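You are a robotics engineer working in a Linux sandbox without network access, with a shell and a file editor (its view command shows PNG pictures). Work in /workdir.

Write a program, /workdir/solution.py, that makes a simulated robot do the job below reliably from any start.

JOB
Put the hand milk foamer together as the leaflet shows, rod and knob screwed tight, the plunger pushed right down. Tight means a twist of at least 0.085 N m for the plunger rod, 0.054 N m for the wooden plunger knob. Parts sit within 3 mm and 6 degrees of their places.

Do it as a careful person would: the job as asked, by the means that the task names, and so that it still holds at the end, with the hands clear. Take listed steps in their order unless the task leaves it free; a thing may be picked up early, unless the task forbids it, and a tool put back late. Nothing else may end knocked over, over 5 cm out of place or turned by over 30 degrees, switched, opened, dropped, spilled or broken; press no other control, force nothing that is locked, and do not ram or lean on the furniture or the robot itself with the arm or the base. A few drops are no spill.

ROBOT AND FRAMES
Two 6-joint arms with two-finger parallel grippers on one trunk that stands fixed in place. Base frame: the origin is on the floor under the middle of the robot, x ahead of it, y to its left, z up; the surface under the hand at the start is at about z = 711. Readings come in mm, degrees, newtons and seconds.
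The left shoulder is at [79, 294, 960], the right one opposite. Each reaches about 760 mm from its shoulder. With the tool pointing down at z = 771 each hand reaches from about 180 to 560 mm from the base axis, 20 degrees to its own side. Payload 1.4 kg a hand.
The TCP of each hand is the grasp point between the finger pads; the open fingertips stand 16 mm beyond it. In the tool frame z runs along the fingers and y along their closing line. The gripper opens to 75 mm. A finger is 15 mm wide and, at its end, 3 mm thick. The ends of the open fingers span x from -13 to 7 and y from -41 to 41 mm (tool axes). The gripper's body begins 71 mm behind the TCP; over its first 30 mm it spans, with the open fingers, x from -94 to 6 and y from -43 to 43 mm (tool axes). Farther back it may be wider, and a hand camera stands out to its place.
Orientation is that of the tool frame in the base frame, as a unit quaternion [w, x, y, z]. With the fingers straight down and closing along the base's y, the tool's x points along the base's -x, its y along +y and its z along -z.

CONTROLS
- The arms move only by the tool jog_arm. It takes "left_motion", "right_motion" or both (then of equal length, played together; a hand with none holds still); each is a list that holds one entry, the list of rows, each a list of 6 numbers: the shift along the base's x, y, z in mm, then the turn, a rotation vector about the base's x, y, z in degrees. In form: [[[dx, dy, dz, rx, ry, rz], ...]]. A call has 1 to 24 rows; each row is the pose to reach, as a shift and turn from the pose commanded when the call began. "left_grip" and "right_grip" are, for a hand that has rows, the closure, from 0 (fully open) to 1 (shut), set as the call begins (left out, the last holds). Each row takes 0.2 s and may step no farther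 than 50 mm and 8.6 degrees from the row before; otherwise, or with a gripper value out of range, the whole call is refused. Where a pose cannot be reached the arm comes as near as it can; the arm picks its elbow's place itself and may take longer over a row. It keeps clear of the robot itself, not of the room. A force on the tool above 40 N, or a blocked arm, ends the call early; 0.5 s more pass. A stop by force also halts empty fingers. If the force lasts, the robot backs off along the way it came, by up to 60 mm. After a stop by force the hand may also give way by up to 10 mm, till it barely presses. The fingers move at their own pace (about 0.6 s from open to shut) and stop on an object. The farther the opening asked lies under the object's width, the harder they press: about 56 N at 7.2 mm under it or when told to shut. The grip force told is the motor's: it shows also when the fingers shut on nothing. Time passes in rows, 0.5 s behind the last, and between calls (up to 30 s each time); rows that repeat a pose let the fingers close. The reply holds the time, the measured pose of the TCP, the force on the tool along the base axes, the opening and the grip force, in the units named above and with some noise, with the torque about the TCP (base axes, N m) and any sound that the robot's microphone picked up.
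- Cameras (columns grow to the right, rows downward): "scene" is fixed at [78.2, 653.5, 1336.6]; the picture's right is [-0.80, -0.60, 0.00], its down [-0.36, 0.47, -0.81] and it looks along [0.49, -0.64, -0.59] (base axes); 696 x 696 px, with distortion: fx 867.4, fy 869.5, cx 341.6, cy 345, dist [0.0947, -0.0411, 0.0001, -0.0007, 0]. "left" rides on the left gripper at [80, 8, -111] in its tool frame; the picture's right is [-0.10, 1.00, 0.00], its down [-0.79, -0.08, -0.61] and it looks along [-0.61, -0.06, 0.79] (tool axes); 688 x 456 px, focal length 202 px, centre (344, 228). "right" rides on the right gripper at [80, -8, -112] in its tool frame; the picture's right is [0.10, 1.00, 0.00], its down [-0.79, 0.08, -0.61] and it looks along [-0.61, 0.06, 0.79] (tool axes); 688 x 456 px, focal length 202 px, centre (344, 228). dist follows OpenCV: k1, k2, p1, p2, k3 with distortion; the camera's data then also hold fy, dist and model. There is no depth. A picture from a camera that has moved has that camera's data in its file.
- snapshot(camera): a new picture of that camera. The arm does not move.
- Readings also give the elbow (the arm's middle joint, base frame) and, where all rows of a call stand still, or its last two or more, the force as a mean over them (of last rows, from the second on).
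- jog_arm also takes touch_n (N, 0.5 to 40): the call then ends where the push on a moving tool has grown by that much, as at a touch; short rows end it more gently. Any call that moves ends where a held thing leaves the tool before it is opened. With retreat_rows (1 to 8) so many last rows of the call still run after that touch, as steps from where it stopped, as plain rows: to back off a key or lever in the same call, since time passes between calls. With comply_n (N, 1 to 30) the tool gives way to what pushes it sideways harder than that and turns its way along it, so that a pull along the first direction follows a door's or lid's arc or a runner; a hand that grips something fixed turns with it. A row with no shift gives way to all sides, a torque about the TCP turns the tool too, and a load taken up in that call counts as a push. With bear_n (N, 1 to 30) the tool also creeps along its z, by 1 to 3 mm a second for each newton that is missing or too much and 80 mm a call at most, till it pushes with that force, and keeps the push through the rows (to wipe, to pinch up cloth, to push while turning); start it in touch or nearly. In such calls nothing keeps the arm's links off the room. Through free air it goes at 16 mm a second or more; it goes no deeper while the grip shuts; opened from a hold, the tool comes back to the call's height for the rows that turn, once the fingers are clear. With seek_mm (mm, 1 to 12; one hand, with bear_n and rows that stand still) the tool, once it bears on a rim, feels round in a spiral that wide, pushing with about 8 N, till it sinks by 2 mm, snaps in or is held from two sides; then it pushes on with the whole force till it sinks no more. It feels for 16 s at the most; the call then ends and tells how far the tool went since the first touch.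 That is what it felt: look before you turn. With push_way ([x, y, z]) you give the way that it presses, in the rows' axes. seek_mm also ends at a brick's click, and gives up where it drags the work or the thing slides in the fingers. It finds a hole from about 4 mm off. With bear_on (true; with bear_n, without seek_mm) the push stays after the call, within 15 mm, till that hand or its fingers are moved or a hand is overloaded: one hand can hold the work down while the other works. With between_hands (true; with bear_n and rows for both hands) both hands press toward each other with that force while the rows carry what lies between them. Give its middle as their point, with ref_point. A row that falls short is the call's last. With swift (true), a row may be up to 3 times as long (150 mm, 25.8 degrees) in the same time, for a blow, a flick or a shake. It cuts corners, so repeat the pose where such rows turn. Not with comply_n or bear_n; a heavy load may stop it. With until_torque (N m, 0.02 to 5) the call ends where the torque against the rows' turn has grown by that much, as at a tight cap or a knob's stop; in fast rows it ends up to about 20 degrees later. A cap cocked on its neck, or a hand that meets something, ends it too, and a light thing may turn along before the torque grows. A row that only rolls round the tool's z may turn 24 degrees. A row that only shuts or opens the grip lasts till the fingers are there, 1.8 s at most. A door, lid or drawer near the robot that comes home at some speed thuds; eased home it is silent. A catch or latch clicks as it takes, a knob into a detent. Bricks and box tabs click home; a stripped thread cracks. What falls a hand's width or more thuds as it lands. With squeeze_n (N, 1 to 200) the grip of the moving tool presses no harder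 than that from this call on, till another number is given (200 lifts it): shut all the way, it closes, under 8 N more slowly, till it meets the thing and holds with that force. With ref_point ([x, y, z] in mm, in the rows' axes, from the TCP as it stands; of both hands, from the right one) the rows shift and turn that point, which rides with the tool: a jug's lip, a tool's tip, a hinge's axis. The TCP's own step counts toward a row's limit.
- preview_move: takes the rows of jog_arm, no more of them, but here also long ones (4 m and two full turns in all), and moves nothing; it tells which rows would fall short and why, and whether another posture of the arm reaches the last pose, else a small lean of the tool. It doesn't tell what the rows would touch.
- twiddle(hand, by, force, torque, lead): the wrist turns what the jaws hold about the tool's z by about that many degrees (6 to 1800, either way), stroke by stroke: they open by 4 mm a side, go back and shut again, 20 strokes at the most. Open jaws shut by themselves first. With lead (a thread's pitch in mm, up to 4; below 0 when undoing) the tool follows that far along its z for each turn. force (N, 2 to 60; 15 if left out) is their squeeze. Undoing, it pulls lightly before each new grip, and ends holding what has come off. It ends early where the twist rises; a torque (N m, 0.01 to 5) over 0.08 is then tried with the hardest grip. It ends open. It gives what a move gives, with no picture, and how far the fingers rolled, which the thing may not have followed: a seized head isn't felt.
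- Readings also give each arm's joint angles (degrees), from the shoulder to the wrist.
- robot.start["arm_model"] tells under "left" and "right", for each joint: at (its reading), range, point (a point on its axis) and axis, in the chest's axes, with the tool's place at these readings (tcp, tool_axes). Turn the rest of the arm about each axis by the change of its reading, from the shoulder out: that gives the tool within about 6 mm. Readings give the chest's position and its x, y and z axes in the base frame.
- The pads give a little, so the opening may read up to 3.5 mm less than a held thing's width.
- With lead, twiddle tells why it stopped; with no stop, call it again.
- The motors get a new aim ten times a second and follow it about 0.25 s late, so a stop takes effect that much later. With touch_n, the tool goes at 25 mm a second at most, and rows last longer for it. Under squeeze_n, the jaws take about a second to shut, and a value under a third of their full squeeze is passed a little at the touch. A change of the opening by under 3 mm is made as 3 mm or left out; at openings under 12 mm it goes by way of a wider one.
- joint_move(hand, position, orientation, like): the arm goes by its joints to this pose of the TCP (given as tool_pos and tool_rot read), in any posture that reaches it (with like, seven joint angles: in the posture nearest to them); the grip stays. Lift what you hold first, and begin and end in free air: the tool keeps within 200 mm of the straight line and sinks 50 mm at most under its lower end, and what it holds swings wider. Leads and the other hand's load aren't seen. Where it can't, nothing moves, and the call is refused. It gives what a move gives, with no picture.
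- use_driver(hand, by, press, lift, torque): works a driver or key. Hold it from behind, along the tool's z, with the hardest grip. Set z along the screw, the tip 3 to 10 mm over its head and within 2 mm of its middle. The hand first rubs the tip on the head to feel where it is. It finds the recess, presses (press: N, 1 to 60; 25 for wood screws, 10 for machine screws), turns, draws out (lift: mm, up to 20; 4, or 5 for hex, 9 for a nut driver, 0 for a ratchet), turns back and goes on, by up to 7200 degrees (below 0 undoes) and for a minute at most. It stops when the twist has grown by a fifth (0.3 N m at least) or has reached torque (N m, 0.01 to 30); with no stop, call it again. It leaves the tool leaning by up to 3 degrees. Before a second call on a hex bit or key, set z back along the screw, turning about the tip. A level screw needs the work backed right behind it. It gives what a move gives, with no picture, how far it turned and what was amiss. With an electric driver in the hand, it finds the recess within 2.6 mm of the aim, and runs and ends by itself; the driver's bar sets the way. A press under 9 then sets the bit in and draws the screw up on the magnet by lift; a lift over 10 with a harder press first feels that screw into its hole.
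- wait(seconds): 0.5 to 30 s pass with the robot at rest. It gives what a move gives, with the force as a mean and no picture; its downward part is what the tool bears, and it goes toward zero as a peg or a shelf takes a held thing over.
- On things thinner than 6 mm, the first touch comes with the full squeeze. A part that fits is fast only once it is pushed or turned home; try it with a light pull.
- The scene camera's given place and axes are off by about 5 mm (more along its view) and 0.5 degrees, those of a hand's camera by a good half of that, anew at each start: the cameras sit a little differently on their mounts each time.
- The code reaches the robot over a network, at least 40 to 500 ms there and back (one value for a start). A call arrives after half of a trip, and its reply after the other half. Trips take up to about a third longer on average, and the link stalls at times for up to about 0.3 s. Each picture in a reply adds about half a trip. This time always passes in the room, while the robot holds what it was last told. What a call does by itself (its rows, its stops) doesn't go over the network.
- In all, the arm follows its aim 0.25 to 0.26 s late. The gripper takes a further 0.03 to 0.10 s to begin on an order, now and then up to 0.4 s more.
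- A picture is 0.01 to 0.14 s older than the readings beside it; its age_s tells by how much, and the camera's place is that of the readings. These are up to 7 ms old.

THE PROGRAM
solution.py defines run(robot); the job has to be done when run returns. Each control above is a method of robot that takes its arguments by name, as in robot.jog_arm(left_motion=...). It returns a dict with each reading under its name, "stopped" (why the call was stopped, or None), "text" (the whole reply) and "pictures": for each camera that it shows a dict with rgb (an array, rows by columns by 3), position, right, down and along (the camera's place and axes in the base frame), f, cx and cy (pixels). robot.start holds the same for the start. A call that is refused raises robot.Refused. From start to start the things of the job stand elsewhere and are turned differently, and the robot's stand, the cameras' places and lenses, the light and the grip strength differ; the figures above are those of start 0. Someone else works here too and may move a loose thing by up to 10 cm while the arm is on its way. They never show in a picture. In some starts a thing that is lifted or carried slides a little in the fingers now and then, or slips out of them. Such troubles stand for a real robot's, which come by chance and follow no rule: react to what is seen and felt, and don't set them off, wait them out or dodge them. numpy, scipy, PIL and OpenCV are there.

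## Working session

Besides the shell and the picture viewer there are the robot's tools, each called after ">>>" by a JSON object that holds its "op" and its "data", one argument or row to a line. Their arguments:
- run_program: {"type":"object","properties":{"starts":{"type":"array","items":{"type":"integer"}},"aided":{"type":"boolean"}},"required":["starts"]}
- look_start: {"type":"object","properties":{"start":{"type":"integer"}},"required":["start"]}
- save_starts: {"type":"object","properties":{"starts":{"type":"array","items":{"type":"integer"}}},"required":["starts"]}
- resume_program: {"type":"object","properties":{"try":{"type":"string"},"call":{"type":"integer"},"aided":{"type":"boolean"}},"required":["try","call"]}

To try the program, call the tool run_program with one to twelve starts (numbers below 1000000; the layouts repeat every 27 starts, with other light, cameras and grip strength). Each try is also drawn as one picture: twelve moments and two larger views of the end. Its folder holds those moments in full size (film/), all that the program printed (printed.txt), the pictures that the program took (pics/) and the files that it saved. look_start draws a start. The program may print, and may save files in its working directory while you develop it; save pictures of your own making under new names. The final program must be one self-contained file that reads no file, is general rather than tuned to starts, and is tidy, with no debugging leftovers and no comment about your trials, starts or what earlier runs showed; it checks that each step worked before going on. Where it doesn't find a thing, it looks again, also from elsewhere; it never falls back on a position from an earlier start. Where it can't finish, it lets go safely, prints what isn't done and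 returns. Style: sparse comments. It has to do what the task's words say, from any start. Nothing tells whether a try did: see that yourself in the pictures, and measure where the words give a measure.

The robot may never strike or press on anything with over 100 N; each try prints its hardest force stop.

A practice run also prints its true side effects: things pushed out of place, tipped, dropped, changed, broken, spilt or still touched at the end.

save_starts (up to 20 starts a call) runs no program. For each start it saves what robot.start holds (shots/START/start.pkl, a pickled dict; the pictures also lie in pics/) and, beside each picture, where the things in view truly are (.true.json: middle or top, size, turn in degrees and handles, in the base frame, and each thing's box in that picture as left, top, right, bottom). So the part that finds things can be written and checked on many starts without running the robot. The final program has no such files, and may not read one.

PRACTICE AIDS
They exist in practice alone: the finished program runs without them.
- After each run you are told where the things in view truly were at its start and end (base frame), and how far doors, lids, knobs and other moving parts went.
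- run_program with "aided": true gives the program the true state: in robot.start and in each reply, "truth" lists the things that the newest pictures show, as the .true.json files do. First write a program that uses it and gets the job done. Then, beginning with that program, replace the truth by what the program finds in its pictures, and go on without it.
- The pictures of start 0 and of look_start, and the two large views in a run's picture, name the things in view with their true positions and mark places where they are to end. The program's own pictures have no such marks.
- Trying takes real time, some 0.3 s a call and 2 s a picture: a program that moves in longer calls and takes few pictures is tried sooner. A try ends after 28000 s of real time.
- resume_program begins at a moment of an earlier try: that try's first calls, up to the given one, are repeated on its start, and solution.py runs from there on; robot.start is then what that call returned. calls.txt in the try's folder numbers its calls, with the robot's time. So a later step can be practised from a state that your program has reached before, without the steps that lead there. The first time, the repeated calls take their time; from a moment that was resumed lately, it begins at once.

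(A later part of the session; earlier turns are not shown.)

```bash
cd /workdir; ls; ls src dev runs; wc -l src/*; cat src/a_geometry.py
```

```text
dev
pics
runs
shots
solution.py
src
start0
view
dev:
__pycache__
an0.py
an1.py
ba0.pkl
ba0.py
bk0.py
build.py
crop.py
e1.py
e10.py
e11.py
e2.py
e3.py
e4.py
e5.py
e6.py
e7.py
e8.py
e9.py
ex.py
fing.py
gr0.pkl
gr0.py
gr1.py
gr2.py
harness.py
kfit.py
kin.py
kin0.py
lathe.py
loc0.pkl
loc0.py
manh.py
mont.py
off.py
ov0.py
replay.py
shape.py
sheet.py
sol.py
stiff.py
t1.py
tr.py
x10.py
x11.py
x5.py
x6.py
x7.py
x8.py
x9.py
x_common.py
x_more.py

runs:
002_start1
004_start0
005_start0
006_start0
007_start0
008_start8
009_start8
010_start10
010_start16
010_start19
010_start2
011_start8
012_start8
013_start8
014_start8
015_start8
016_start8
017_start8
018_start8
019_start8
020_start8
021_start8
022_start8

src:
a_geometry.py
b_vision.py
c_arm.py
d_world.py
  281 src/a_geometry.py
  191 src/b_vision.py
  258 src/c_arm.py
  173 src/d_world.py
  903 total
"""Puts the hand milk foamer together, guided by the two hand cameras. Units: mm, degrees, newtons."""
import itertools

import cv2
import numpy as np

RAD = np.pi / 180
TABLE = 711.0
UP = np.array([0.0, 0.0, 1.0])


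class Trouble(Exception):
    """A step did not work out."""


# ---------------------------------------------------------------- geometry

def norm(v, **kw):
    return np.linalg.norm(v, **kw)


def unit(v):
    return v / np.maximum(norm(v, axis=-1, keepdims=True), 1e-12)


def skew(v):
    return np.array([[0, -v[2], v[1]], [v[2], 0, -v[0]], [-v[1], v[0], 0]])


def rot(v):
    return cv2.Rodrigues(np.asarray(v, float) * RAD)[0]


def rotvec(R):
    v = np.array([R[2, 1] - R[1, 2], R[0, 2] - R[2, 0], R[1, 0] - R[0, 1]]) / 2
    s, c = norm(v), (np.trace(R) - 1) / 2
    if s < 1e-4 and c < 0:
        return cv2.Rodrigues(R)[0].ravel() / RAD
    return unit(v) * np.arctan2(s, c) / RAD


def swing(a, b):
    """The least rotation that takes the direction a to b."""
    v = np.cross(a, b)
    return rot(unit(v) * np.arctan2(norm(v), a @ b) / RAD)


def frame(p=(0, 0, 0), R=None):
    T = np.eye(4)
    T[:3, 3] = p
    if R is not None:
        T[:3, :3] = R
    return T


def inverse(T):
    return frame(-T[:3, 3] @ T[:3, :3], T[:3, :3].T)


def carry(T, points):
    return np.asarray(points, float) @ T[:3, :3].T + T[:3, 3]


def shifted(T, d):
    return frame(T[:3, 3] + d, T[:3, :3])


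def turned(T, R, about):
    return frame(about + R @ (T[:3, 3] - about), R @ T[:3, :3])


def tilt(T):
    return np.arccos(np.clip(T[2, 2], -1, 1)) / RAD


def attitude(yaw, pitch=0.0):
    """Fingers down, leaning by pitch toward the compass direction yaw; the camera is on the other side."""
    return rot([0, 0, yaw]) @ rot([0, -pitch, 0]) @ np.diag([-1.0, 1.0, -1.0])


def twist_map(R, origin, at):
    """From a small shift and turn about origin, in the axes R, to the shift at a point and the turn."""
    A = np.zeros((6, 6))
    A[:3, :3] = A[3:, 3:] = R
    A[:3, 3:] = RAD * skew(origin - at) @ R
    return A


# ---------------------------------------------------------------- shapes

class Lathe:
    """A round shape. Its profile (r, z) runs anticlockwise; a third entry marks a circle that shows as a crease."""

    def __init__(self, *profile, rings=(), clear=False):
        self.corner = np.array([p[:2] for p in profile], float)
        self.crease = np.array([len(p) > 2 for p in profile])
        self.side = np.roll(self.corner, -1, 0) - self.corner
        self.normal = unit(self.side[:, ::-1] * [1, -1])
        self.radius, self.height = self.corner.max(0)
        self.rings, self.clear = rings, clear
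        self.drums = [(max(r, r + dr), z, z + dz) for (r, z), (dr, dz) in zip(self.corner, self.side) if dz > 0.1]

    def distance(self, X):
        r = np.hypot(X[:, 0], X[:, 1])
        best = np.inf
        for radius, low, high in self.drums:
            a, b = r - radius, np.maximum(low - X[:, 2], X[:, 2] - high)
            best = np.minimum(best, np.hypot(np.maximum(a, 0), np.maximum(b, 0)) + np.minimum(np.maximum(a, b), 0))
        return best

    def skin(self):
        az = np.arange(14) * 2 * np.pi / 14
        return np.vstack([np.c_[r * np.cos(az), r * np.sin(az), 0 * az + z] for r, low, high in self.drums
                          for z in np.linspace(low, high, 2 + int((high - low) / 15))])

    def hides(self, X, eye):
        real = (self.corner[:, 0] > 0) | (self.side[:, 0] != 0)
        a, e, d = self.corner[real], self.side[real], eye - X
        least = 0.6 / norm(d, axis=1, keepdims=True)
        A, B, C = (np.sum(p[:, :2] * q[:, :2], 1, keepdims=True) for p, q in ((d, d), (d, X), (X, X)))
        flat = np.abs(e[:, 1]) < 1e-6
        with np.errstate(all='ignore'):
            t = (a[:, 1] - X[:, 2:]) / d[:, 2:]
            r = np.sqrt(A * t * t + 2 * B * t + C) - a[:, 0]
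            hit = flat & (t > least) & (t < 1) & (r * (r - e[:, 0]) < 0)
            slope = e[:, 0] / e[:, 1]
            r0, r1 = a[:, 0] + slope * (X[:, 2:] - a[:, 1]), slope * d[:, 2:]
            qa, qb, qc = A - r1 * r1, B - r0 * r1, C - r0 * r0
            for sign in (1, -1):
                t = (sign * np.sqrt(qb * qb - qa * qc) - qb) / qa
                z = X[:, 2:] + t * d[:, 2:] - a[:, 1]
                hit |= ~flat & (t > least) & (t < 1) & (z * (z - e[:, 1]) < 0)
        return hit.any(1)

    def outline(self, eye, step):
        """Rows of point, tangent and contour number for the edges seen from eye; thin dark lines count below 0."""
        far, toward = np.hypot(eye[0], eye[1]), np.arctan2(eye[1], eye[0])

        def circle(r, z, number):
            az = np.linspace(0, 2 * np.pi, max(10, int(2 * np.pi * r / step)), endpoint=False)
            c, s, o = np.cos(az), np.sin(az), 0 * az
            return np.c_[r * c, r * s, o + z, -s, c, o, o + number], far * np.cos(az - toward) - r

        rows = []
        for i, ((r, z), e, n) in enumerate(zip(self.corner, self.side, self.normal)):
            if r > 0:
                points, ahead = circle(r, z, i)
                before, after = (m[0] * ahead + m[1] * (eye[2] - z) > 0 for m in (self.normal[i - 1], n))
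                convex = self.side[i - 1, 0] * e[1] > self.side[i - 1, 1] * e[0]
                rows.append(points[(before != after) & convex | before & after & self.crease[i]])
            count = int(norm(e) / step)
            if n[0] > 1e-3 and count and abs(r * n[0] - n[1] * (eye[2] - z)) < n[0] * far:
                half = np.arccos((r * n[0] - n[1] * (eye[2] - z)) / (n[0] * far))
                p = [r, z] + (np.arange(count)[:, None] + 0.5) / count * e
                for az in (toward + half, toward - half):
                    lift = np.array([[np.cos(az), np.sin(az), 0], [0, 0, 1]])
                    rows.append(np.c_[p @ lift, np.tile(unit(e) @ lift, (count, 1)), np.full(count, i + 0.5)])
        rows = np.vstack(rows)
        rows = rows[~self.hides(rows[:, :3], eye)]
        return np.vstack([rows] + [circle(r, z, -1 - i)[0] for i, (r, z) in enumerate(self.rings)])


class Block:
    """A box that is only kept clear of."""

    def __init__(self, low, high):
        self.low, self.high = np.array(low, float), np.array(high, float)

    def distance(self, X):
        d = np.maximum(self.low - X, X - self.high)
        return norm(np.maximum(d, 0), axis=1) + np.minimum(d.max(1), 0)


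DISC = Lathe((3.25, 0), (26, 0), (26, 5), (22, 5), (21.99, 4, 1), (7.01, 4, 1), (7, 5), (3.25, 5, 1))
SHAPES = {
    'holder': Lathe((0, 0), (33.75, 0), (33.75, 40), (31.7, 40, 1), (31.7, 3), (0, 3)),
    'handle': Lathe((0, 22), (8.3, 22), (8.3, 95), (0, 95)),
    'beaker': Lathe((0, 0), (30, 0), (30, 115, 1), (0, 115), rings=((30, 50.2), (30, 65.3)), clear=True),
    'plate': Lathe((0, 0), (26, 0), (26, 8.7, 1), (3, 8.7), (3, 37), (0, 37)),
    'black disc': DISC,
    'red disc': DISC,
    'spacer': Lathe((3.3, 0), (8.9, 0), (8.9, 10), (3.3, 10, 1)),
    'rod': Lathe((0, 0), (7, 0), (7, 27.5), (3.1, 30.7), (3.1, 123.3), (2.45, 123.31), (2.45, 133), (0, 133)),
    'stand': Lathe((0, 0), (22.7, 0), (22.7, 22), (8, 22), (8, 6), (0, 6)),
    'lid': Lathe((3.3, 0), (26, 0), (26, 7.7), (30.3, 7.7), (30.3, 10.7), (11, 14.8), (11, 26), (3.3, 26, 1)),
    'knob': Lathe((0, 0), (7.65, 0), (13.35, 9.1), (13.35, 17.8), (9.8, 22.7), (0, 25)),
}
HANDLE_OUT = 60.0


# ---------------------------------------------------------------- what is known, and how well

class Belief:
    """One Kalman filter over the errors of both arms and the poses of all things."""

    def __init__(self):
        self.x, self.P = np.zeros(0), np.zeros((0, 0))

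    def add(self, sd):
        slot = slice(len(self.x), len(self.x) + len(sd))
        self.x, self.P = np.pad(self.x, (0, len(sd))), np.pad(self.P, (0, len(sd)))
        self.P[slot, slot] = np.diag(np.square(sd))
        return slot

    def fade(self, slot, keep, sd):
        keep = np.broadcast_to(keep, len(sd))
        self.x[slot] *= keep
        self.P[slot] *= keep[:, None]
        self.P[:, slot] *= keep
        self.P[slot, slot] += np.diag(np.square(sd))

    def update(self, J, H, g, narrow=True):
        """Takes in the cost (e H e) / 2 - g e of e = J dx."""
        PJ = self.P @ J.T
        gain = PJ @ np.linalg.inv(np.eye(len(J)) + H @ J @ PJ)
        self.x += gain @ g
        if narrow:
            self.P -= gain @ H @ PJ.T
            self.P = (self.P + self.P.T) / 2


class Body:
    """A thing whose pose is kept relative to its parent: the room (None), a hand or another thing."""

    def __init__(self, belief, name, shape=None):
        self.belief, self.name, self.shape = belief, name, shape
        self.slot = belief.add(np.zeros(6))
        self.parent, self.rest, self.known = None, np.eye(4), False
        self.match = 0.0

    def local(self):
        x = self.belief.x[self.slot]
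        return frame(self.rest[:3, 3] + x[:3], rot(x[3:]) @ self.rest[:3, :3])

    def pose(self):
        return self.parent.pose() @ self.local() if self.parent else self.local()

    def point(self, height=0.0):
        return carry(self.pose(), height * UP)

    def own_map(self, at):
        return twist_map(self.parent.pose()[:3, :3] if self.parent else np.eye(3), self.point(), at)

    def jacobian(self, at):
        J = self.parent.jacobian(at) if self.parent else np.zeros((6, len(self.belief.x)))
        J[:, self.slot] += self.own_map(at)
        return J

    def rides_on(self, other):
        return self is other or self.parent is other or isinstance(self.parent, Body) and self.parent.rides_on(other)

    def put(self, parent, T, sd):
        self.parent, self.rest, self.known = parent, T, True
        self.belief.fade(self.slot, 0.0, sd)

    def hand_to(self, parent):
        T, at = self.pose(), self.point()
        J = self.jacobian(at) - (parent.jacobian(at) if parent else 0)
        self.parent, self.rest = parent, inverse(parent.pose()) @ T if parent else T
        self.belief.x[self.slot] = 0
        J = np.linalg.solve(self.own_map(at), J)
        self.belief.P[self.slot] = J @ self.belief.P
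        self.belief.P[:, self.slot] = self.belief.P @ J.T

    def loosen(self, sd, height=0.0):
        """Adds doubt, in the parent's axes, about the point at that height."""
        A = twist_map(np.eye(3), carry(self.local(), height * UP), self.local()[:3, 3])
        self.belief.P[self.slot, self.slot] += A @ np.diag(np.square(sd)) @ A.T

    def settle(self, z, sd):
        """It now stands upright at the height z, near where it was."""
        self.hand_to(None)
        self.rest = frame([*self.rest[:2, 3], z], swing(self.rest[:3, 2], UP) @ self.rest[:3, :3])
        self.belief.fade(self.slot, np.array([1, 1, 0, 0, 0, 1.0]), [sd, sd, 0.1, 0.1, 0.1, sd])

    def doubt(self, other, height=0.0):
        """The covariance of the shift and turn relative to another thing or hand."""
        J = self.jacobian(self.point(height)) - other.jacobian(self.point(height))
        return J @ self.belief.P @ J.T
```

```bash
cd /workdir; cat src/b_vision.py
```

```text
# ---------------------------------------------------------------- pictures

FINGER_INNER = np.array([[-5.88, 0, 13.5], [-10.59, 0, 8.5], [-18.94, 0, -1.5], [-28.35, 0, -16.5], [-38.11, 0, -31.5],
                         [-48.91, 0, -46.5]])
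FINGER_OUTER = np.array([[6.5, 2.9, 12.5], [6.5, 4.54, 3.5], [6.5, 7.18, -11.5], [6.5, 13.33, -26.5],
                         [6.5, 19.66, -41.5], [6.5, 23.69, -51.5]])
FINGER_HULL = np.vstack([FINGER_INNER, FINGER_OUTER,
                         [[-6, 0, 15], [6.5, 0, 15], [6.5, 3, 15], [6.5, 0, -62], [6.5, 26, -58], [-60, 0, -58]]])
PALM_HULL = np.array(list(itertools.product((-94, -2), (-44, 44), (-61, -88))), float)
MOTOR_HULL = np.array(list(itertools.product((-44, -14), (-27, 27), (-90, -200))), float)


def both_fingers(points, width):
    one = points + [0, width / 2, 0]
    return one, one * [1, -1, 1]


def finger_outline(width):
    rows = []
    for number, chain in enumerate(both_fingers(FINGER_INNER, width) + both_fingers(FINGER_OUTER, width)):
        for a, b in zip(chain, chain[1:]):
            rows += [[*(a + t * (b - a)), *unit(b - a), number] for t in (np.arange(6) + 0.5) / 6]
    return np.array(rows)


def sample(image, u):
    u = u.astype(np.float32)
    values = cv2.remap(image, u[..., 0], u[..., 1], cv2.INTER_CUBIC, borderMode=cv2.BORDER_REPLICATE)
    return values.reshape(*u.shape[:2], -1)


def edge_maps(image, cap):
    """How much like an edge each pixel looks, for eight directions."""
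    gx, gy = (cv2.Sobel(image, -1, i, 1 - i, scale=0.125).reshape(image.shape) for i in (1, 0))
    xx, xy, yy = (np.einsum('ijk,ijk->ij', a, b) for a, b in ((gx, gx), (gx, gy), (gy, gy)))
    maps = []
    for az in np.arange(8) * np.pi / 8:
        c, s = float(np.cos(az)), float(np.sin(az))
        e = c * c * xx + 2 * c * s * xy + s * s * yy
        maps.append(e / (e + cap * cap))
    maps = np.array(maps)
    return maps - 0.8 * np.roll(maps, 4, 0)


class Picture:
    def __init__(self, shot):
        self.rgb = shot['rgb']
        self.f, self.centre = shot['f'], np.array([shot['cx'], shot['cy']]) - 0.5
        self.size = np.array(self.rgb.shape[1::-1])
        level = np.percentile(self.rgb[::4, ::4], 85)
        self.tone = (170 * ((self.rgb.astype(np.float32) + 4) / level) ** 0.7).astype(np.float32)
        self.soft = cv2.GaussianBlur(self.tone, (0, 0), 0.6)
        self.tint = 7 * cv2.GaussianBlur(self.tone[..., 2] - self.tone[..., 0], (0, 0), 1.0)[..., None]
        self.noise = 0.6 + 0.33 * np.median(np.abs(cv2.Laplacian(self.tone[:200, :, 1], -1)))
        self.maps = {}
        self.free = np.ones(self.rgb.shape[:2], np.uint8)

    def edges(self, clear, blur):
        if (clear, blur) not in self.maps:
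            self.maps[clear, blur] = (np.array([cv2.GaussianBlur(m, (0, 0), blur) for m in self.edges(clear, 0)])
                                      if blur else edge_maps(self.tint if clear else self.soft, 8))
        return self.maps[clear, blur]

    def project(self, X):
        return X[..., :2] / np.maximum(X[..., 2:], 1.0) * self.f + self.centre

    def at(self, image, u, *index):
        col, row = (np.clip(u[..., i] + 0.5, 0, self.size[i] - 1).astype(int) for i in (0, 1))
        return image[(*index, row, col)]

    def shows(self, X):
        u = self.project(X)
        return (X[..., 2] > 20) & np.all((u > 3) & (u < self.size - 4), -1) & (self.at(self.free, u) > 0)

    def mask_hand(self, mount, width):
        for hull in both_fingers(FINGER_HULL, width) + (PALM_HULL, MOTOR_HULL):
            u = np.clip(self.project(carry(inverse(mount), hull)), -2000, 2000)
            cv2.fillConvexPoly(self.free, cv2.convexHull(np.int32(np.round(u))), 0)
        self.free = cv2.erode(self.free, np.ones((5, 5)))

    def find_edges(self, u, n, contour, reach, clear):
        """The offset along n to the likeliest edge or thin line near each point, and its strength over the noise."""
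        s = np.arange(-reach - 2, reach + 2.01, 0.5)
        along, line = n[:, ::-1] * [-1, 1], contour < 0
        apart = np.sum(np.square(u[:, None] - u), 2)
        pool = np.exp(-apart / (40 if clear else 10)) * (contour[:, None] == contour) * (n @ n.T > 0.7)
        pool /= pool.sum(1, keepdims=True)

        def strips(image):
            values = sum(sample(image, (u + k * along)[:, None] + s[:, None] * n[:, None]) for k in (-0.6, 0.6)) / 2
            return np.tensordot(pool, values, 1)

        strip = strips(self.tint if clear else self.soft)
        g = norm(strip[:, 4:-2] - strip[:, 2:-4], axis=2)
        if line.any():
            grey = strips(self.soft)[line].mean(2)
            dip = np.minimum(grey[:, :-6], grey[:, 6:]) * 0.5 + (grey[:, :-6] + grey[:, 6:]) * 0.25 - grey[:, 3:-3]
            g[line] = 4 * np.maximum(dip, 0)
        g /= self.noise
        s = s[3:-3]
        peak = (g[:, 1:-1] >= g[:, :-2]) & (g[:, 1:-1] > g[:, 2:])
        score = peak * g[:, 1:-1] ** 0.7 * np.exp(-0.5 * (s[1:-1] / (0.6 * reach)) ** 2)
        j, i = score.argmax(1) + 1, np.arange(len(u))
        a, b, c = g[i, j - 1], g[i, j], g[i, j + 1]
        found = score.max(1) > 0
        return (s[j] + 0.25 * (a - c) / np.minimum(a - 2 * b + c, -1e-6)) * found, b * found

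    def match(self, rows, middle, S, clear=False, floor=0.12):
        """Fits edges (camera frame) whose shift and turn about middle have the covariance S.

        Gives the best shift and turn, the cost (H, g) that the picture puts on them, and the share of edges found."""
        X, T, contour = rows[:, :3], rows[:, 3:6], rows[:, 6]
        line = contour < 0
        slack = np.where(clear & ~line, 2.0, 1.0)

        def view(e):
            R = rot(e[3:])
            Y = (X - middle) @ R.T + middle + e[:3]
            u = self.project(Y)
            n = unit(self.project(Y + 0.01 * T @ R.T) - u)[:, ::-1] * [-1, 1]
            d = self.f / Y[:, 2:] * np.c_[n, -np.sum(n * Y[:, :2], 1) / Y[:, 2]]
            return u, n, np.c_[d, RAD * np.cross(Y - middle - e[:3], d)]

        e, spread = np.zeros(6), S
        u, n, A = view(e)
        turn = np.round(np.arctan2(n[:, 1], n[:, 0]) / np.pi * 8).astype(int) % 8
        few = np.flatnonzero(~line)
        few = few[::1 + len(few) // 140]
        for _ in range(3):
            values, vectors = np.linalg.eigh(spread)
            root = vectors * np.sqrt(np.maximum(values, 0))
            values, vectors = np.linalg.eigh(root.T @ A.T @ A @ root / len(A))
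            pixels, ways = np.sqrt(np.maximum(values, 1e-9)), root @ vectors
            if pixels[-1] < 0.45 or len(few) < 10:
                break
            step = next(s for s in 0.7 * 1.2 ** np.arange(40) if np.prod(2 * (3.2 * pixels // s) + 1) < 9000)
            grid = np.array(list(itertools.product(*(np.arange(-(3.2 * p // step), 3.2 * p // step + 1) * step / p
                                                     for p in pixels))))
            grid = grid[norm(grid, axis=1) < 3.6]
            E = e + grid @ ways.T
            Y = X[few] + E[:, None, :3] + RAD * np.cross(E[:, None, 3:], X[few] - middle)
            score = self.at(self.edges(clear, 0 if step < 1 else int(min(step + 0.5, 4))), self.project(Y), turn[few])
            score = score.mean(1)
            e = E[np.argmax(score - 0.006 * score.max() * np.sum(grid ** 2, 1))]
            if step < 1:
                break
            spread = ways * np.minimum(1, 0.6 * step / pixels) ** 2 @ ways.T
        for reach in (2.5, 2.0, 1.5, 1.5):
            u, n, A = view(e)
            off, strength = self.find_edges(u, n, contour, reach, clear)
            sd = slack * np.hypot(0.45, 4 / (strength + 1e-3))
            w = (strength > 2) / (1 + (off / (0.3 * reach * slack)) ** 2) ** 2 / sd ** 2
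            outward = np.sign(np.sum(n * (u - u.mean(0)), 1)) * ~line
            B = np.c_[A, n, outward]
            H, g = B.T @ (w[:, None] * B), B.T @ (w * (off + A @ e))
            K = H[:6, 6:] @ np.linalg.inv(H[6:, 6:] + np.diag(1 / np.square([floor, floor, 0.6 if clear else 0.2])))
            H, g = H[:6, :6] - K @ H[6:, :6], g[:6] - K @ g[6:]
            e = S @ np.linalg.solve(np.eye(6) + H @ S, g)
        u, n, _ = view(e)
        off, strength = self.find_edges(u, n, contour, 2.0, clear)
        return e, H, g, np.mean((np.abs(off) < 0.75 * slack) & (strength > 3))

    def room_turn(self, R, S):
        """The turn that lines the camera's axes R up with the room's straight edges, and its covariance."""
        grey = np.clip(self.tone.mean(2), 0, 255).astype(np.uint8)
        lines = cv2.createLineSegmentDetector(cv2.LSD_REFINE_STD, 0.8).detect(grey)[0]
        lines = np.zeros((0, 4)) if lines is None else lines.reshape(-1, 4)
        middle, half = (lines[:, :2] + lines[:, 2:]) / 2, (lines[:, 2:] - lines[:, :2]) / 2
        keep = (norm(half, axis=1) > 11) & (self.at(self.free, middle) > 0)
        middle, half = (middle[keep] - self.centre) / self.f, half[keep]
        length = 2 * norm(half, axis=1)

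        def miss(turn):
            axes = (rot(turn) @ R)[None]
            d = unit(axes[..., :2] - middle[:, None] * axes[..., 2:])
            return half[:, None, 0] * d[..., 1] - half[:, None, 1] * d[..., 0]

        spans = [np.arange(-n, n + 1) * 1.5 for n in np.minimum(3 * np.sqrt(np.diag(S)), 10) // 1.5]
        turn = np.array(max(itertools.product(*spans), key=lambda t: length @ np.exp(
            -0.5 * (np.abs(miss(t)).min(1) / (length / 2) / RAD) ** 2)))
        for slack in (1.2, 0.8, 0.5, 0.3, 0.2, 0.2):
            r = miss(turn)
            pick = np.arange(len(r)), np.abs(r).argmin(1)
            J = np.stack([(miss(turn + 0.01 * d) - r)[pick] / 0.01 for d in np.eye(3)], 1)
            sd = np.hypot(0.1 + 0.5 / np.sqrt(length), slack * RAD * length / 4)
            w = 1 / sd ** 2 / (1 + (r[pick] / sd / 2) ** 2) ** 2
            H = J.T @ (w[:, None] * J) + np.eye(3) / 25
            turn = turn - np.linalg.solve(H, J.T @ (w * r[pick]))
        return turn, 4 * np.linalg.inv(H) + 0.12 ** 2 * np.eye(3)
```

```bash
cd /workdir; cat src/c_arm.py
```

```text
# ---------------------------------------------------------------- the arms

LINKS = np.array([[20, 0, 0], [0, 0, 264], [245, 0, 60], [74, 0, 0], [0, 0, 0], [166.3, 0, -44]], float)
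FLANGE = np.array([[0, 0, 1], [0, 1, 0], [-1, 0, 0]], float)
LOWEST = np.array([-140, -80, 30, -85, 5, -116])
HIGHEST = np.array([165, 114, 170, 85, 175, 116])
FRICTION = np.array([0.23, 0.9, 0.32, 0.18, 0.3, 0.25])
COARSENESS = np.array([0.8, 0.1, 0.8, 0.1, 0.1, 0.04])
STIFFNESS = np.array([80, 80, 80, 10, 10, 10]) * RAD
OFFSET_DOUBT = np.array([0.5, 0.5, 0.5, 3.5, 2.5, 2.5])
SAG = np.array([0, 0.04, 0.02, 0.4, 0.7, 0])
PLAY = np.array([0.1, 0, 0, 0.04, 0.05, 0])
PLAY_DOUBT = np.array([0.05, 0, 0, 0.04, 0.04, 0])
BORNE = np.triu(np.ones((6, 5)), -1) * [1.2, 0.9, 0.4, 0.35, 0.6] * 9.81e-3
DAMPING = 0.01
STRAIGHT = 13.8
FULL_WIDTH = 75.0
WANDER = np.array([0.05, 0.04, 0.04, 0.07, 0.06, 0.1, 0.35, 0.35, 0.35])


class Arm:
    """One arm: its nominal kinematics, the errors on top of them as learnt from pictures, and plain moves."""

    def __init__(self, robot, belief, side):
        self.robot, self.belief, self.side = robot, belief, side
        self.sign = s = 1 if side == 'left' else -1
        self.shoulder = np.round(robot.start['chest position']) + [60, 300 * s, 0]
        self.axes = np.array([[0, 0, -s], [0, 1, 0], [0, 1, 0], [0, 1, 0], [0, 0, s], [-s, 0, 0]], float)
        along = unit(np.array([-0.609, -0.0597 * s, 0.7909]))
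        right = unit(np.array([-0.0975 * s, 0.9952, 0]))
        right = unit(right - along * (right @ along))
        self.told_mount = frame([80, 7.8 * s, -110.9], np.c_[right, np.cross(along, right), along])
        self.mount = self.told_mount
        self.joint_slot = belief.add(np.c_[OFFSET_DOUBT, [0.12] * 6, [0.12] * 6, 0.3 * SAG, PLAY_DOUBT].ravel())
        self.base_slot = belief.add([30, 30, 30, 0.2, 0.2, 0.4, 1.5, 1.5, 1.5])
        self.tool_slot = belief.add([0.8, 0.4, 1.0, 0.2, 0.2, 0.2])
        belief.x[self.joint_slot] = np.c_[np.zeros((6, 3)), SAG, PLAY].ravel()
        belief.x[self.base_slot][3:6] = 0.2 * s, -0.45, 0
        belief.x[self.tool_slot][3:] = 0.07, -0.19, 0
        self.wander_slot = belief.add(WANDER)
        self.q, self.lag, self.width, self.force = None, 0.0, FULL_WIDTH, np.zeros(3)
        self.lead = np.array([-FRICTION, FRICTION])
        self.read(robot.start)
        self.aim = self.nominal(self.q)
        belief.update(self.jacobian(self.aim[:3, 3])[:3], np.eye(3) / 5 ** 2, np.zeros(3))

    def chain(self, q):
        p, R, points, axes = self.shoulder, np.eye(3), [], []
        for axis, link, angle in zip(self.axes, LINKS, q - [0, 0, 90, 0, 90, 0]):
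            points.append(p)
            axes.append(R @ axis)
            R = R @ rot(axis * angle)
            p = p + R @ link
        return frame(p, R @ FLANGE), np.array(points), np.array(axes)

    def nominal(self, q):
        return self.chain(q)[0]

    def joints(self, T):
        """The readings for a nominal pose, or None."""
        R, s = T[:3, :3], self.sign
        wrist = T[:3, 3] - R @ [44, 0, 166.3] - self.shoulder
        az = np.arctan2(wrist[1], wrist[0]) / RAD
        Q = rot([0, 0, -az]) @ R
        pitch = (np.arctan2(-Q[2, 2], Q[0, 2]) / RAD + 90) % 360 - 90
        yaw = np.arcsin(np.clip(Q[1, 2], -1, 1)) / RAD
        M = (rot([0, pitch, 0]) @ rot([0, 0, yaw])).T @ Q
        out = np.hypot(wrist[0], wrist[1]) - 20 - 74 * np.cos(pitch * RAD)
        up = wrist[2] + 74 * np.sin(pitch * RAD)
        upper, fore, span = 264.0, np.hypot(245, 60), np.hypot(out, up)
        if not upper - fore < span < upper + fore:
            return None
        q2 = 90 - (np.arctan2(up, out) + np.arccos((upper ** 2 + span ** 2 - fore ** 2) / (2 * upper * span))) / RAD
        q3 = 180 + (np.arctan2(60, 245) - np.arccos((upper ** 2 + fore ** 2 - span ** 2) / (2 * upper * fore))) / RAD
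        return np.array([-s * az, q2, q3, pitch - q2 - q3 + 90, 90 + s * yaw, -s * np.arctan2(M[2, 1], M[1, 1]) / RAD])

    def error_terms(self, q):
        """What each joint's error depends on: its angle, its load and its play, and a seeming shift of the whole arm."""
        T, points, axes = self.chain(q)
        centres = np.vstack([(points[1:4] + points[2:5]) / 2, points[4] + np.outer([30, 90], T[:3, 2])])
        lever = BORNE @ centres - BORNE.sum(1)[:, None] * points
        load = lever[:, 0] * axes[:, 1] - lever[:, 1] * axes[:, 0]
        terms = np.c_[np.ones(6), np.sin(q * RAD), np.cos(q * RAD), load, np.r_[self.lag, np.tanh(load[1:] / 0.03)]]
        J = np.c_[np.cross(axes, T[:3, 3] - points) / 1000, axes]
        return terms, J @ np.linalg.inv(J.T @ J + DAMPING ** 2 * np.eye(6))[:, :3] / 1000 / RAD

    def bend(self, q):
        """The part of the joints' errors that grows as the elbow straightens; it follows the posture only slowly."""
        return self.error_terms(q)[1] @ self.belief.x[self.base_slot][:3]

    def true_chain(self, q):
        x, (terms, give) = self.belief.x, self.error_terms(q)
        wander, base, tool = x[self.wander_slot], x[self.base_slot], x[self.tool_slot]
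        q = q + np.sum(terms * x[self.joint_slot].reshape(terms.shape), 1) + wander[:6] + give @ base[:3]
        T, points, axes = self.chain(q)
        B = shifted(turned(np.eye(4), rot(base[3:6]), self.shoulder), base[6:] + wander[6:])
        return B @ T @ frame(tool[:3], rot(tool[3:])), carry(B, points), axes @ B[:3, :3].T

    def pose(self, q=None):
        return self.true_chain(self.q if q is None else q)[0]

    def camera(self):
        return self.pose() @ self.mount

    def jacobian(self, at):
        (T, points, axes), (terms, give) = self.true_chain(self.q), self.error_terms(self.q)
        each = np.c_[RAD * np.cross(axes, at - points), axes].T
        J = np.zeros((6, len(self.belief.x)))
        J[:, self.joint_slot] = (each[:, :, None] * terms).reshape(6, -1)
        J[:, self.base_slot] = np.c_[each @ give, twist_map(np.eye(3), self.shoulder, at)[:, 3:], np.eye(6, 3)]
        J[:, self.tool_slot] = twist_map(T[:3, :3], T[:3, 3], at)
        J[:, self.wander_slot] = np.c_[each, np.eye(6, 3)]
        return J

    def solve(self, T, within=0.05):
        """The readings at which the tool truly has the pose T, or None."""
        guess = T @ inverse(self.pose()) @ self.nominal(self.q)
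        if self.joints(guess) is None:
            guess = shifted(guess, 45 * unit(self.shoulder - T[:3, 3]))
        for _ in range(10):
            q = self.joints(guess)
            if q is None or np.any((q < LOWEST - 10) | (q > HIGHEST + 10)):
                return None
            error = inverse(self.pose(q)) @ T
            if norm(error[:3, 3]) + 3 * norm(rotvec(error[:3, :3])) < within:
                sound = np.all((q > LOWEST) & (q < HIGHEST)) and abs(self.bend(q)[2]) < 0.55 * (q[2] - STRAIGHT)
                return q if sound else None
            guess = guess @ error
        return None

    def moved_to(self, q):
        if self.q is not None:
            change = np.abs(q - self.q)
            keep = np.exp(-np.r_[change[:6] / 25 + change.sum() / 300, [change.sum() / 150] * 3] - 0.002)
            self.belief.fade(self.wander_slot, keep, WANDER * np.sqrt(1 - keep ** 2))
            self.lag = float(np.clip(self.lag - (q - self.q)[0] / PLAY[0], -1, 1))
            self.belief.fade(self.wander_slot, 1.0, np.eye(9)[0] * min(0.06, 0.015 + 0.02 * change.sum()))
        self.q = q

    def read(self, reply):
        s = self.side
        q = np.delete(reply[s + '_joint angles'], 2)
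        T, points, axes = self.chain(q)
        J = RAD * np.cross(axes, T[:3, 3] - points)
        self.moved_to(q + J @ np.linalg.solve(J.T @ J + 3 * np.eye(3), reply[s + '_tool_pos'] - T[:3, 3]))
        self.width = reply[s + '_gripper_width']
        self.force = np.array(reply.get(s + '_mean force', reply[s + '_wrist_force']))
        self.torque = np.array(reply[s + '_torque'])

    def picture(self, shot=None):
        shot = shot or self.robot.snapshot(camera=self.side)['pictures'][self.side]
        picture = Picture(shot)
        picture.mask_hand(self.mount, self.width)
        return picture

    def send(self, aims, width=None, **options):
        """Commands a list of joint aims, one a row, in as many calls as it takes."""
        if width is not None:
            options[self.side + '_grip'] = float(np.clip(1 - width / FULL_WIDTH, 0, 1))
        poses, last = [], self.aim
        for q in aims:
            T = self.nominal(q)
            shift, turn = T[:3, 3] - last[:3, 3], rotvec(T[:3, :3] @ last[:3, :3].T)
            count = int(max(norm(shift) / 45, norm(turn) / 8.2) / (3 if options.get('swift') else 1)) + 1
            poses += [frame(last[:3, 3] + shift * k / count, rot(turn * k / count) @ last[:3, :3])
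                      for k in range(1, count + 1)]
            last = T
        while poses:
            size = 24
            while any(norm(rotvec(T[:3, :3] @ self.aim[:3, :3].T)) > 170 for T in poses[:size]):
                size -= 1
            part, poses = poses[:size], poses[size:]
            rows = [[*map(float, T[:3, 3] - self.aim[:3, 3]), *map(float, rotvec(T[:3, :3] @ self.aim[:3, :3].T))]
                    for T in part]
            reply = self.robot.jog_arm(**{self.side + '_motion': [rows]}, **options)
            self.read(reply)
            self.aim = part[-1]
            if reply['stopped']:
                self.aim = self.nominal(self.q)
                return reply
        return reply

    def leading(self, way):
        """How far each joint's aim has to lie ahead for it to move that way (-1 to 1) against its friction."""
        return self.lead.mean(0) + way * (self.lead[1] - self.lead[0]) / 2

    def pressing(self, q, force):
        """How far the aims have to lie from the posture q for the tool to press straight down with that force."""
        if not force:
            return 0.0
        T, points, axes = self.true_chain(q)
        return -force * np.cross(axes, T[:3, 3] - points)[:, 2] / 1000 / STIFFNESS

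    def follow(self, waypoints, step=30.0, turn=6.0, press=0.0, rest=True, **options):
        """Moves through joint waypoints and comes to rest."""
        path = [self.q]
        for q in waypoints:
            a, b = self.nominal(path[-1]), self.nominal(q)
            count = int(max(norm(b[:3, 3] - a[:3, 3]) / step, np.abs(q - path[-1]).max() / turn,
                            np.abs(self.bend(q) - self.bend(path[-1])).max() / 0.5)) + 1
            path += list(np.linspace(path[-1], q, count + 1)[1:])
        aims, way = [], np.zeros(6)
        for a, b in zip(path, path[1:]):
            way = np.clip(way + 25 * (b - a), -1, 1)
            aims.append(b + self.leading(way) + self.pressing(b, press))
        eased = aims[-1] + self.leading(0.3 * way) - self.leading(way)
        return self.send(aims + ([aims[-1]] * 3 + [eased] if rest else []), **options)

    def lean(self, before, after, **options):
        """Changes the force with which the tool presses down, where it stands."""
        forces = np.linspace(before, after, 2 + int(abs(after - before) / 4))[1:]
        return self.send([self.q + self.leading(0) + self.pressing(self.q, f) for f in forces], **options)

    def nudge(self, change, learn=True, **options):
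        """Moves the joints by a little, and learns their friction from where they stop."""
        start, way = self.q, np.sign(change) * (np.abs(change) > 0.02)
        aims = [start + change * t + self.leading(way * u) for t, u in ((0, 0.8), (0.4, 1), (0.8, 1), (1, 1), (1, 1), (1, 1))]
        reply = self.send(aims + [start + change + self.leading(0.3 * way)], **options)
        for j in np.flatnonzero(way * learn):
            self.lead[int(way[j] > 0), j] += 0.35 * np.clip((start + change - self.q)[j], -0.3, 0.3)
        return reply

    def inch(self, at, shift, turn=(0, 0, 0), **options):
        """Shifts a point by a few millimetres, with the joints that do so most finely."""
        weight = np.array([1, 1, 0.5, 0.2, 0.2, 0])
        A = self.rates(at) * weight[:, None]
        change = np.linalg.solve(A.T @ A + np.diag(COARSENESS ** 2), A.T @ (np.r_[shift, turn] * weight))
        change[[0, 2]] *= np.abs(change[[0, 2]]) > 0.2
        free, fixed = [1, 3, 4, 5], A[:, [0, 2]] @ change[[0, 2]]
        A = A[:, free]
        change[free] = np.linalg.solve(A.T @ A + np.diag(COARSENESS[free] ** 2), A.T @ (np.r_[shift, turn] * weight - fixed))
        return self.nudge(change, **options)

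    def rates(self, at):
        """The shift of a point and the turn for one degree of each joint, as columns."""
        _, points, axes = self.true_chain(self.q)
        return np.c_[RAD * np.cross(axes, at - points), axes].T

    def line(self, T, start=None, step=10.0):
        """Joint waypoints along the straight line to the true pose T, or None."""
        A = self.pose() if start is None else start
        shift, turn = T[:3, 3] - A[:3, 3], rotvec(T[:3, :3] @ A[:3, :3].T)
        count = int(max(norm(shift) / step, norm(turn) / 8)) + 1
        path = [self.solve(frame(A[:3, 3] + shift * k / count, rot(turn * k / count) @ A[:3, :3]))
                for k in range(1, count + 1)]
        return None if any(q is None for q in path) else path

    def slide(self, T, step=10.0, **options):
        path = self.line(T, step=max(step, 4))
        if path is None:
            raise Trouble(f'the {self.side} arm cannot reach')
        return self.follow(path, step + 0.5, **options)

    def grip(self, width, **options):
        q = self.joints(self.aim)
        return self.send([q], width, **options)
```

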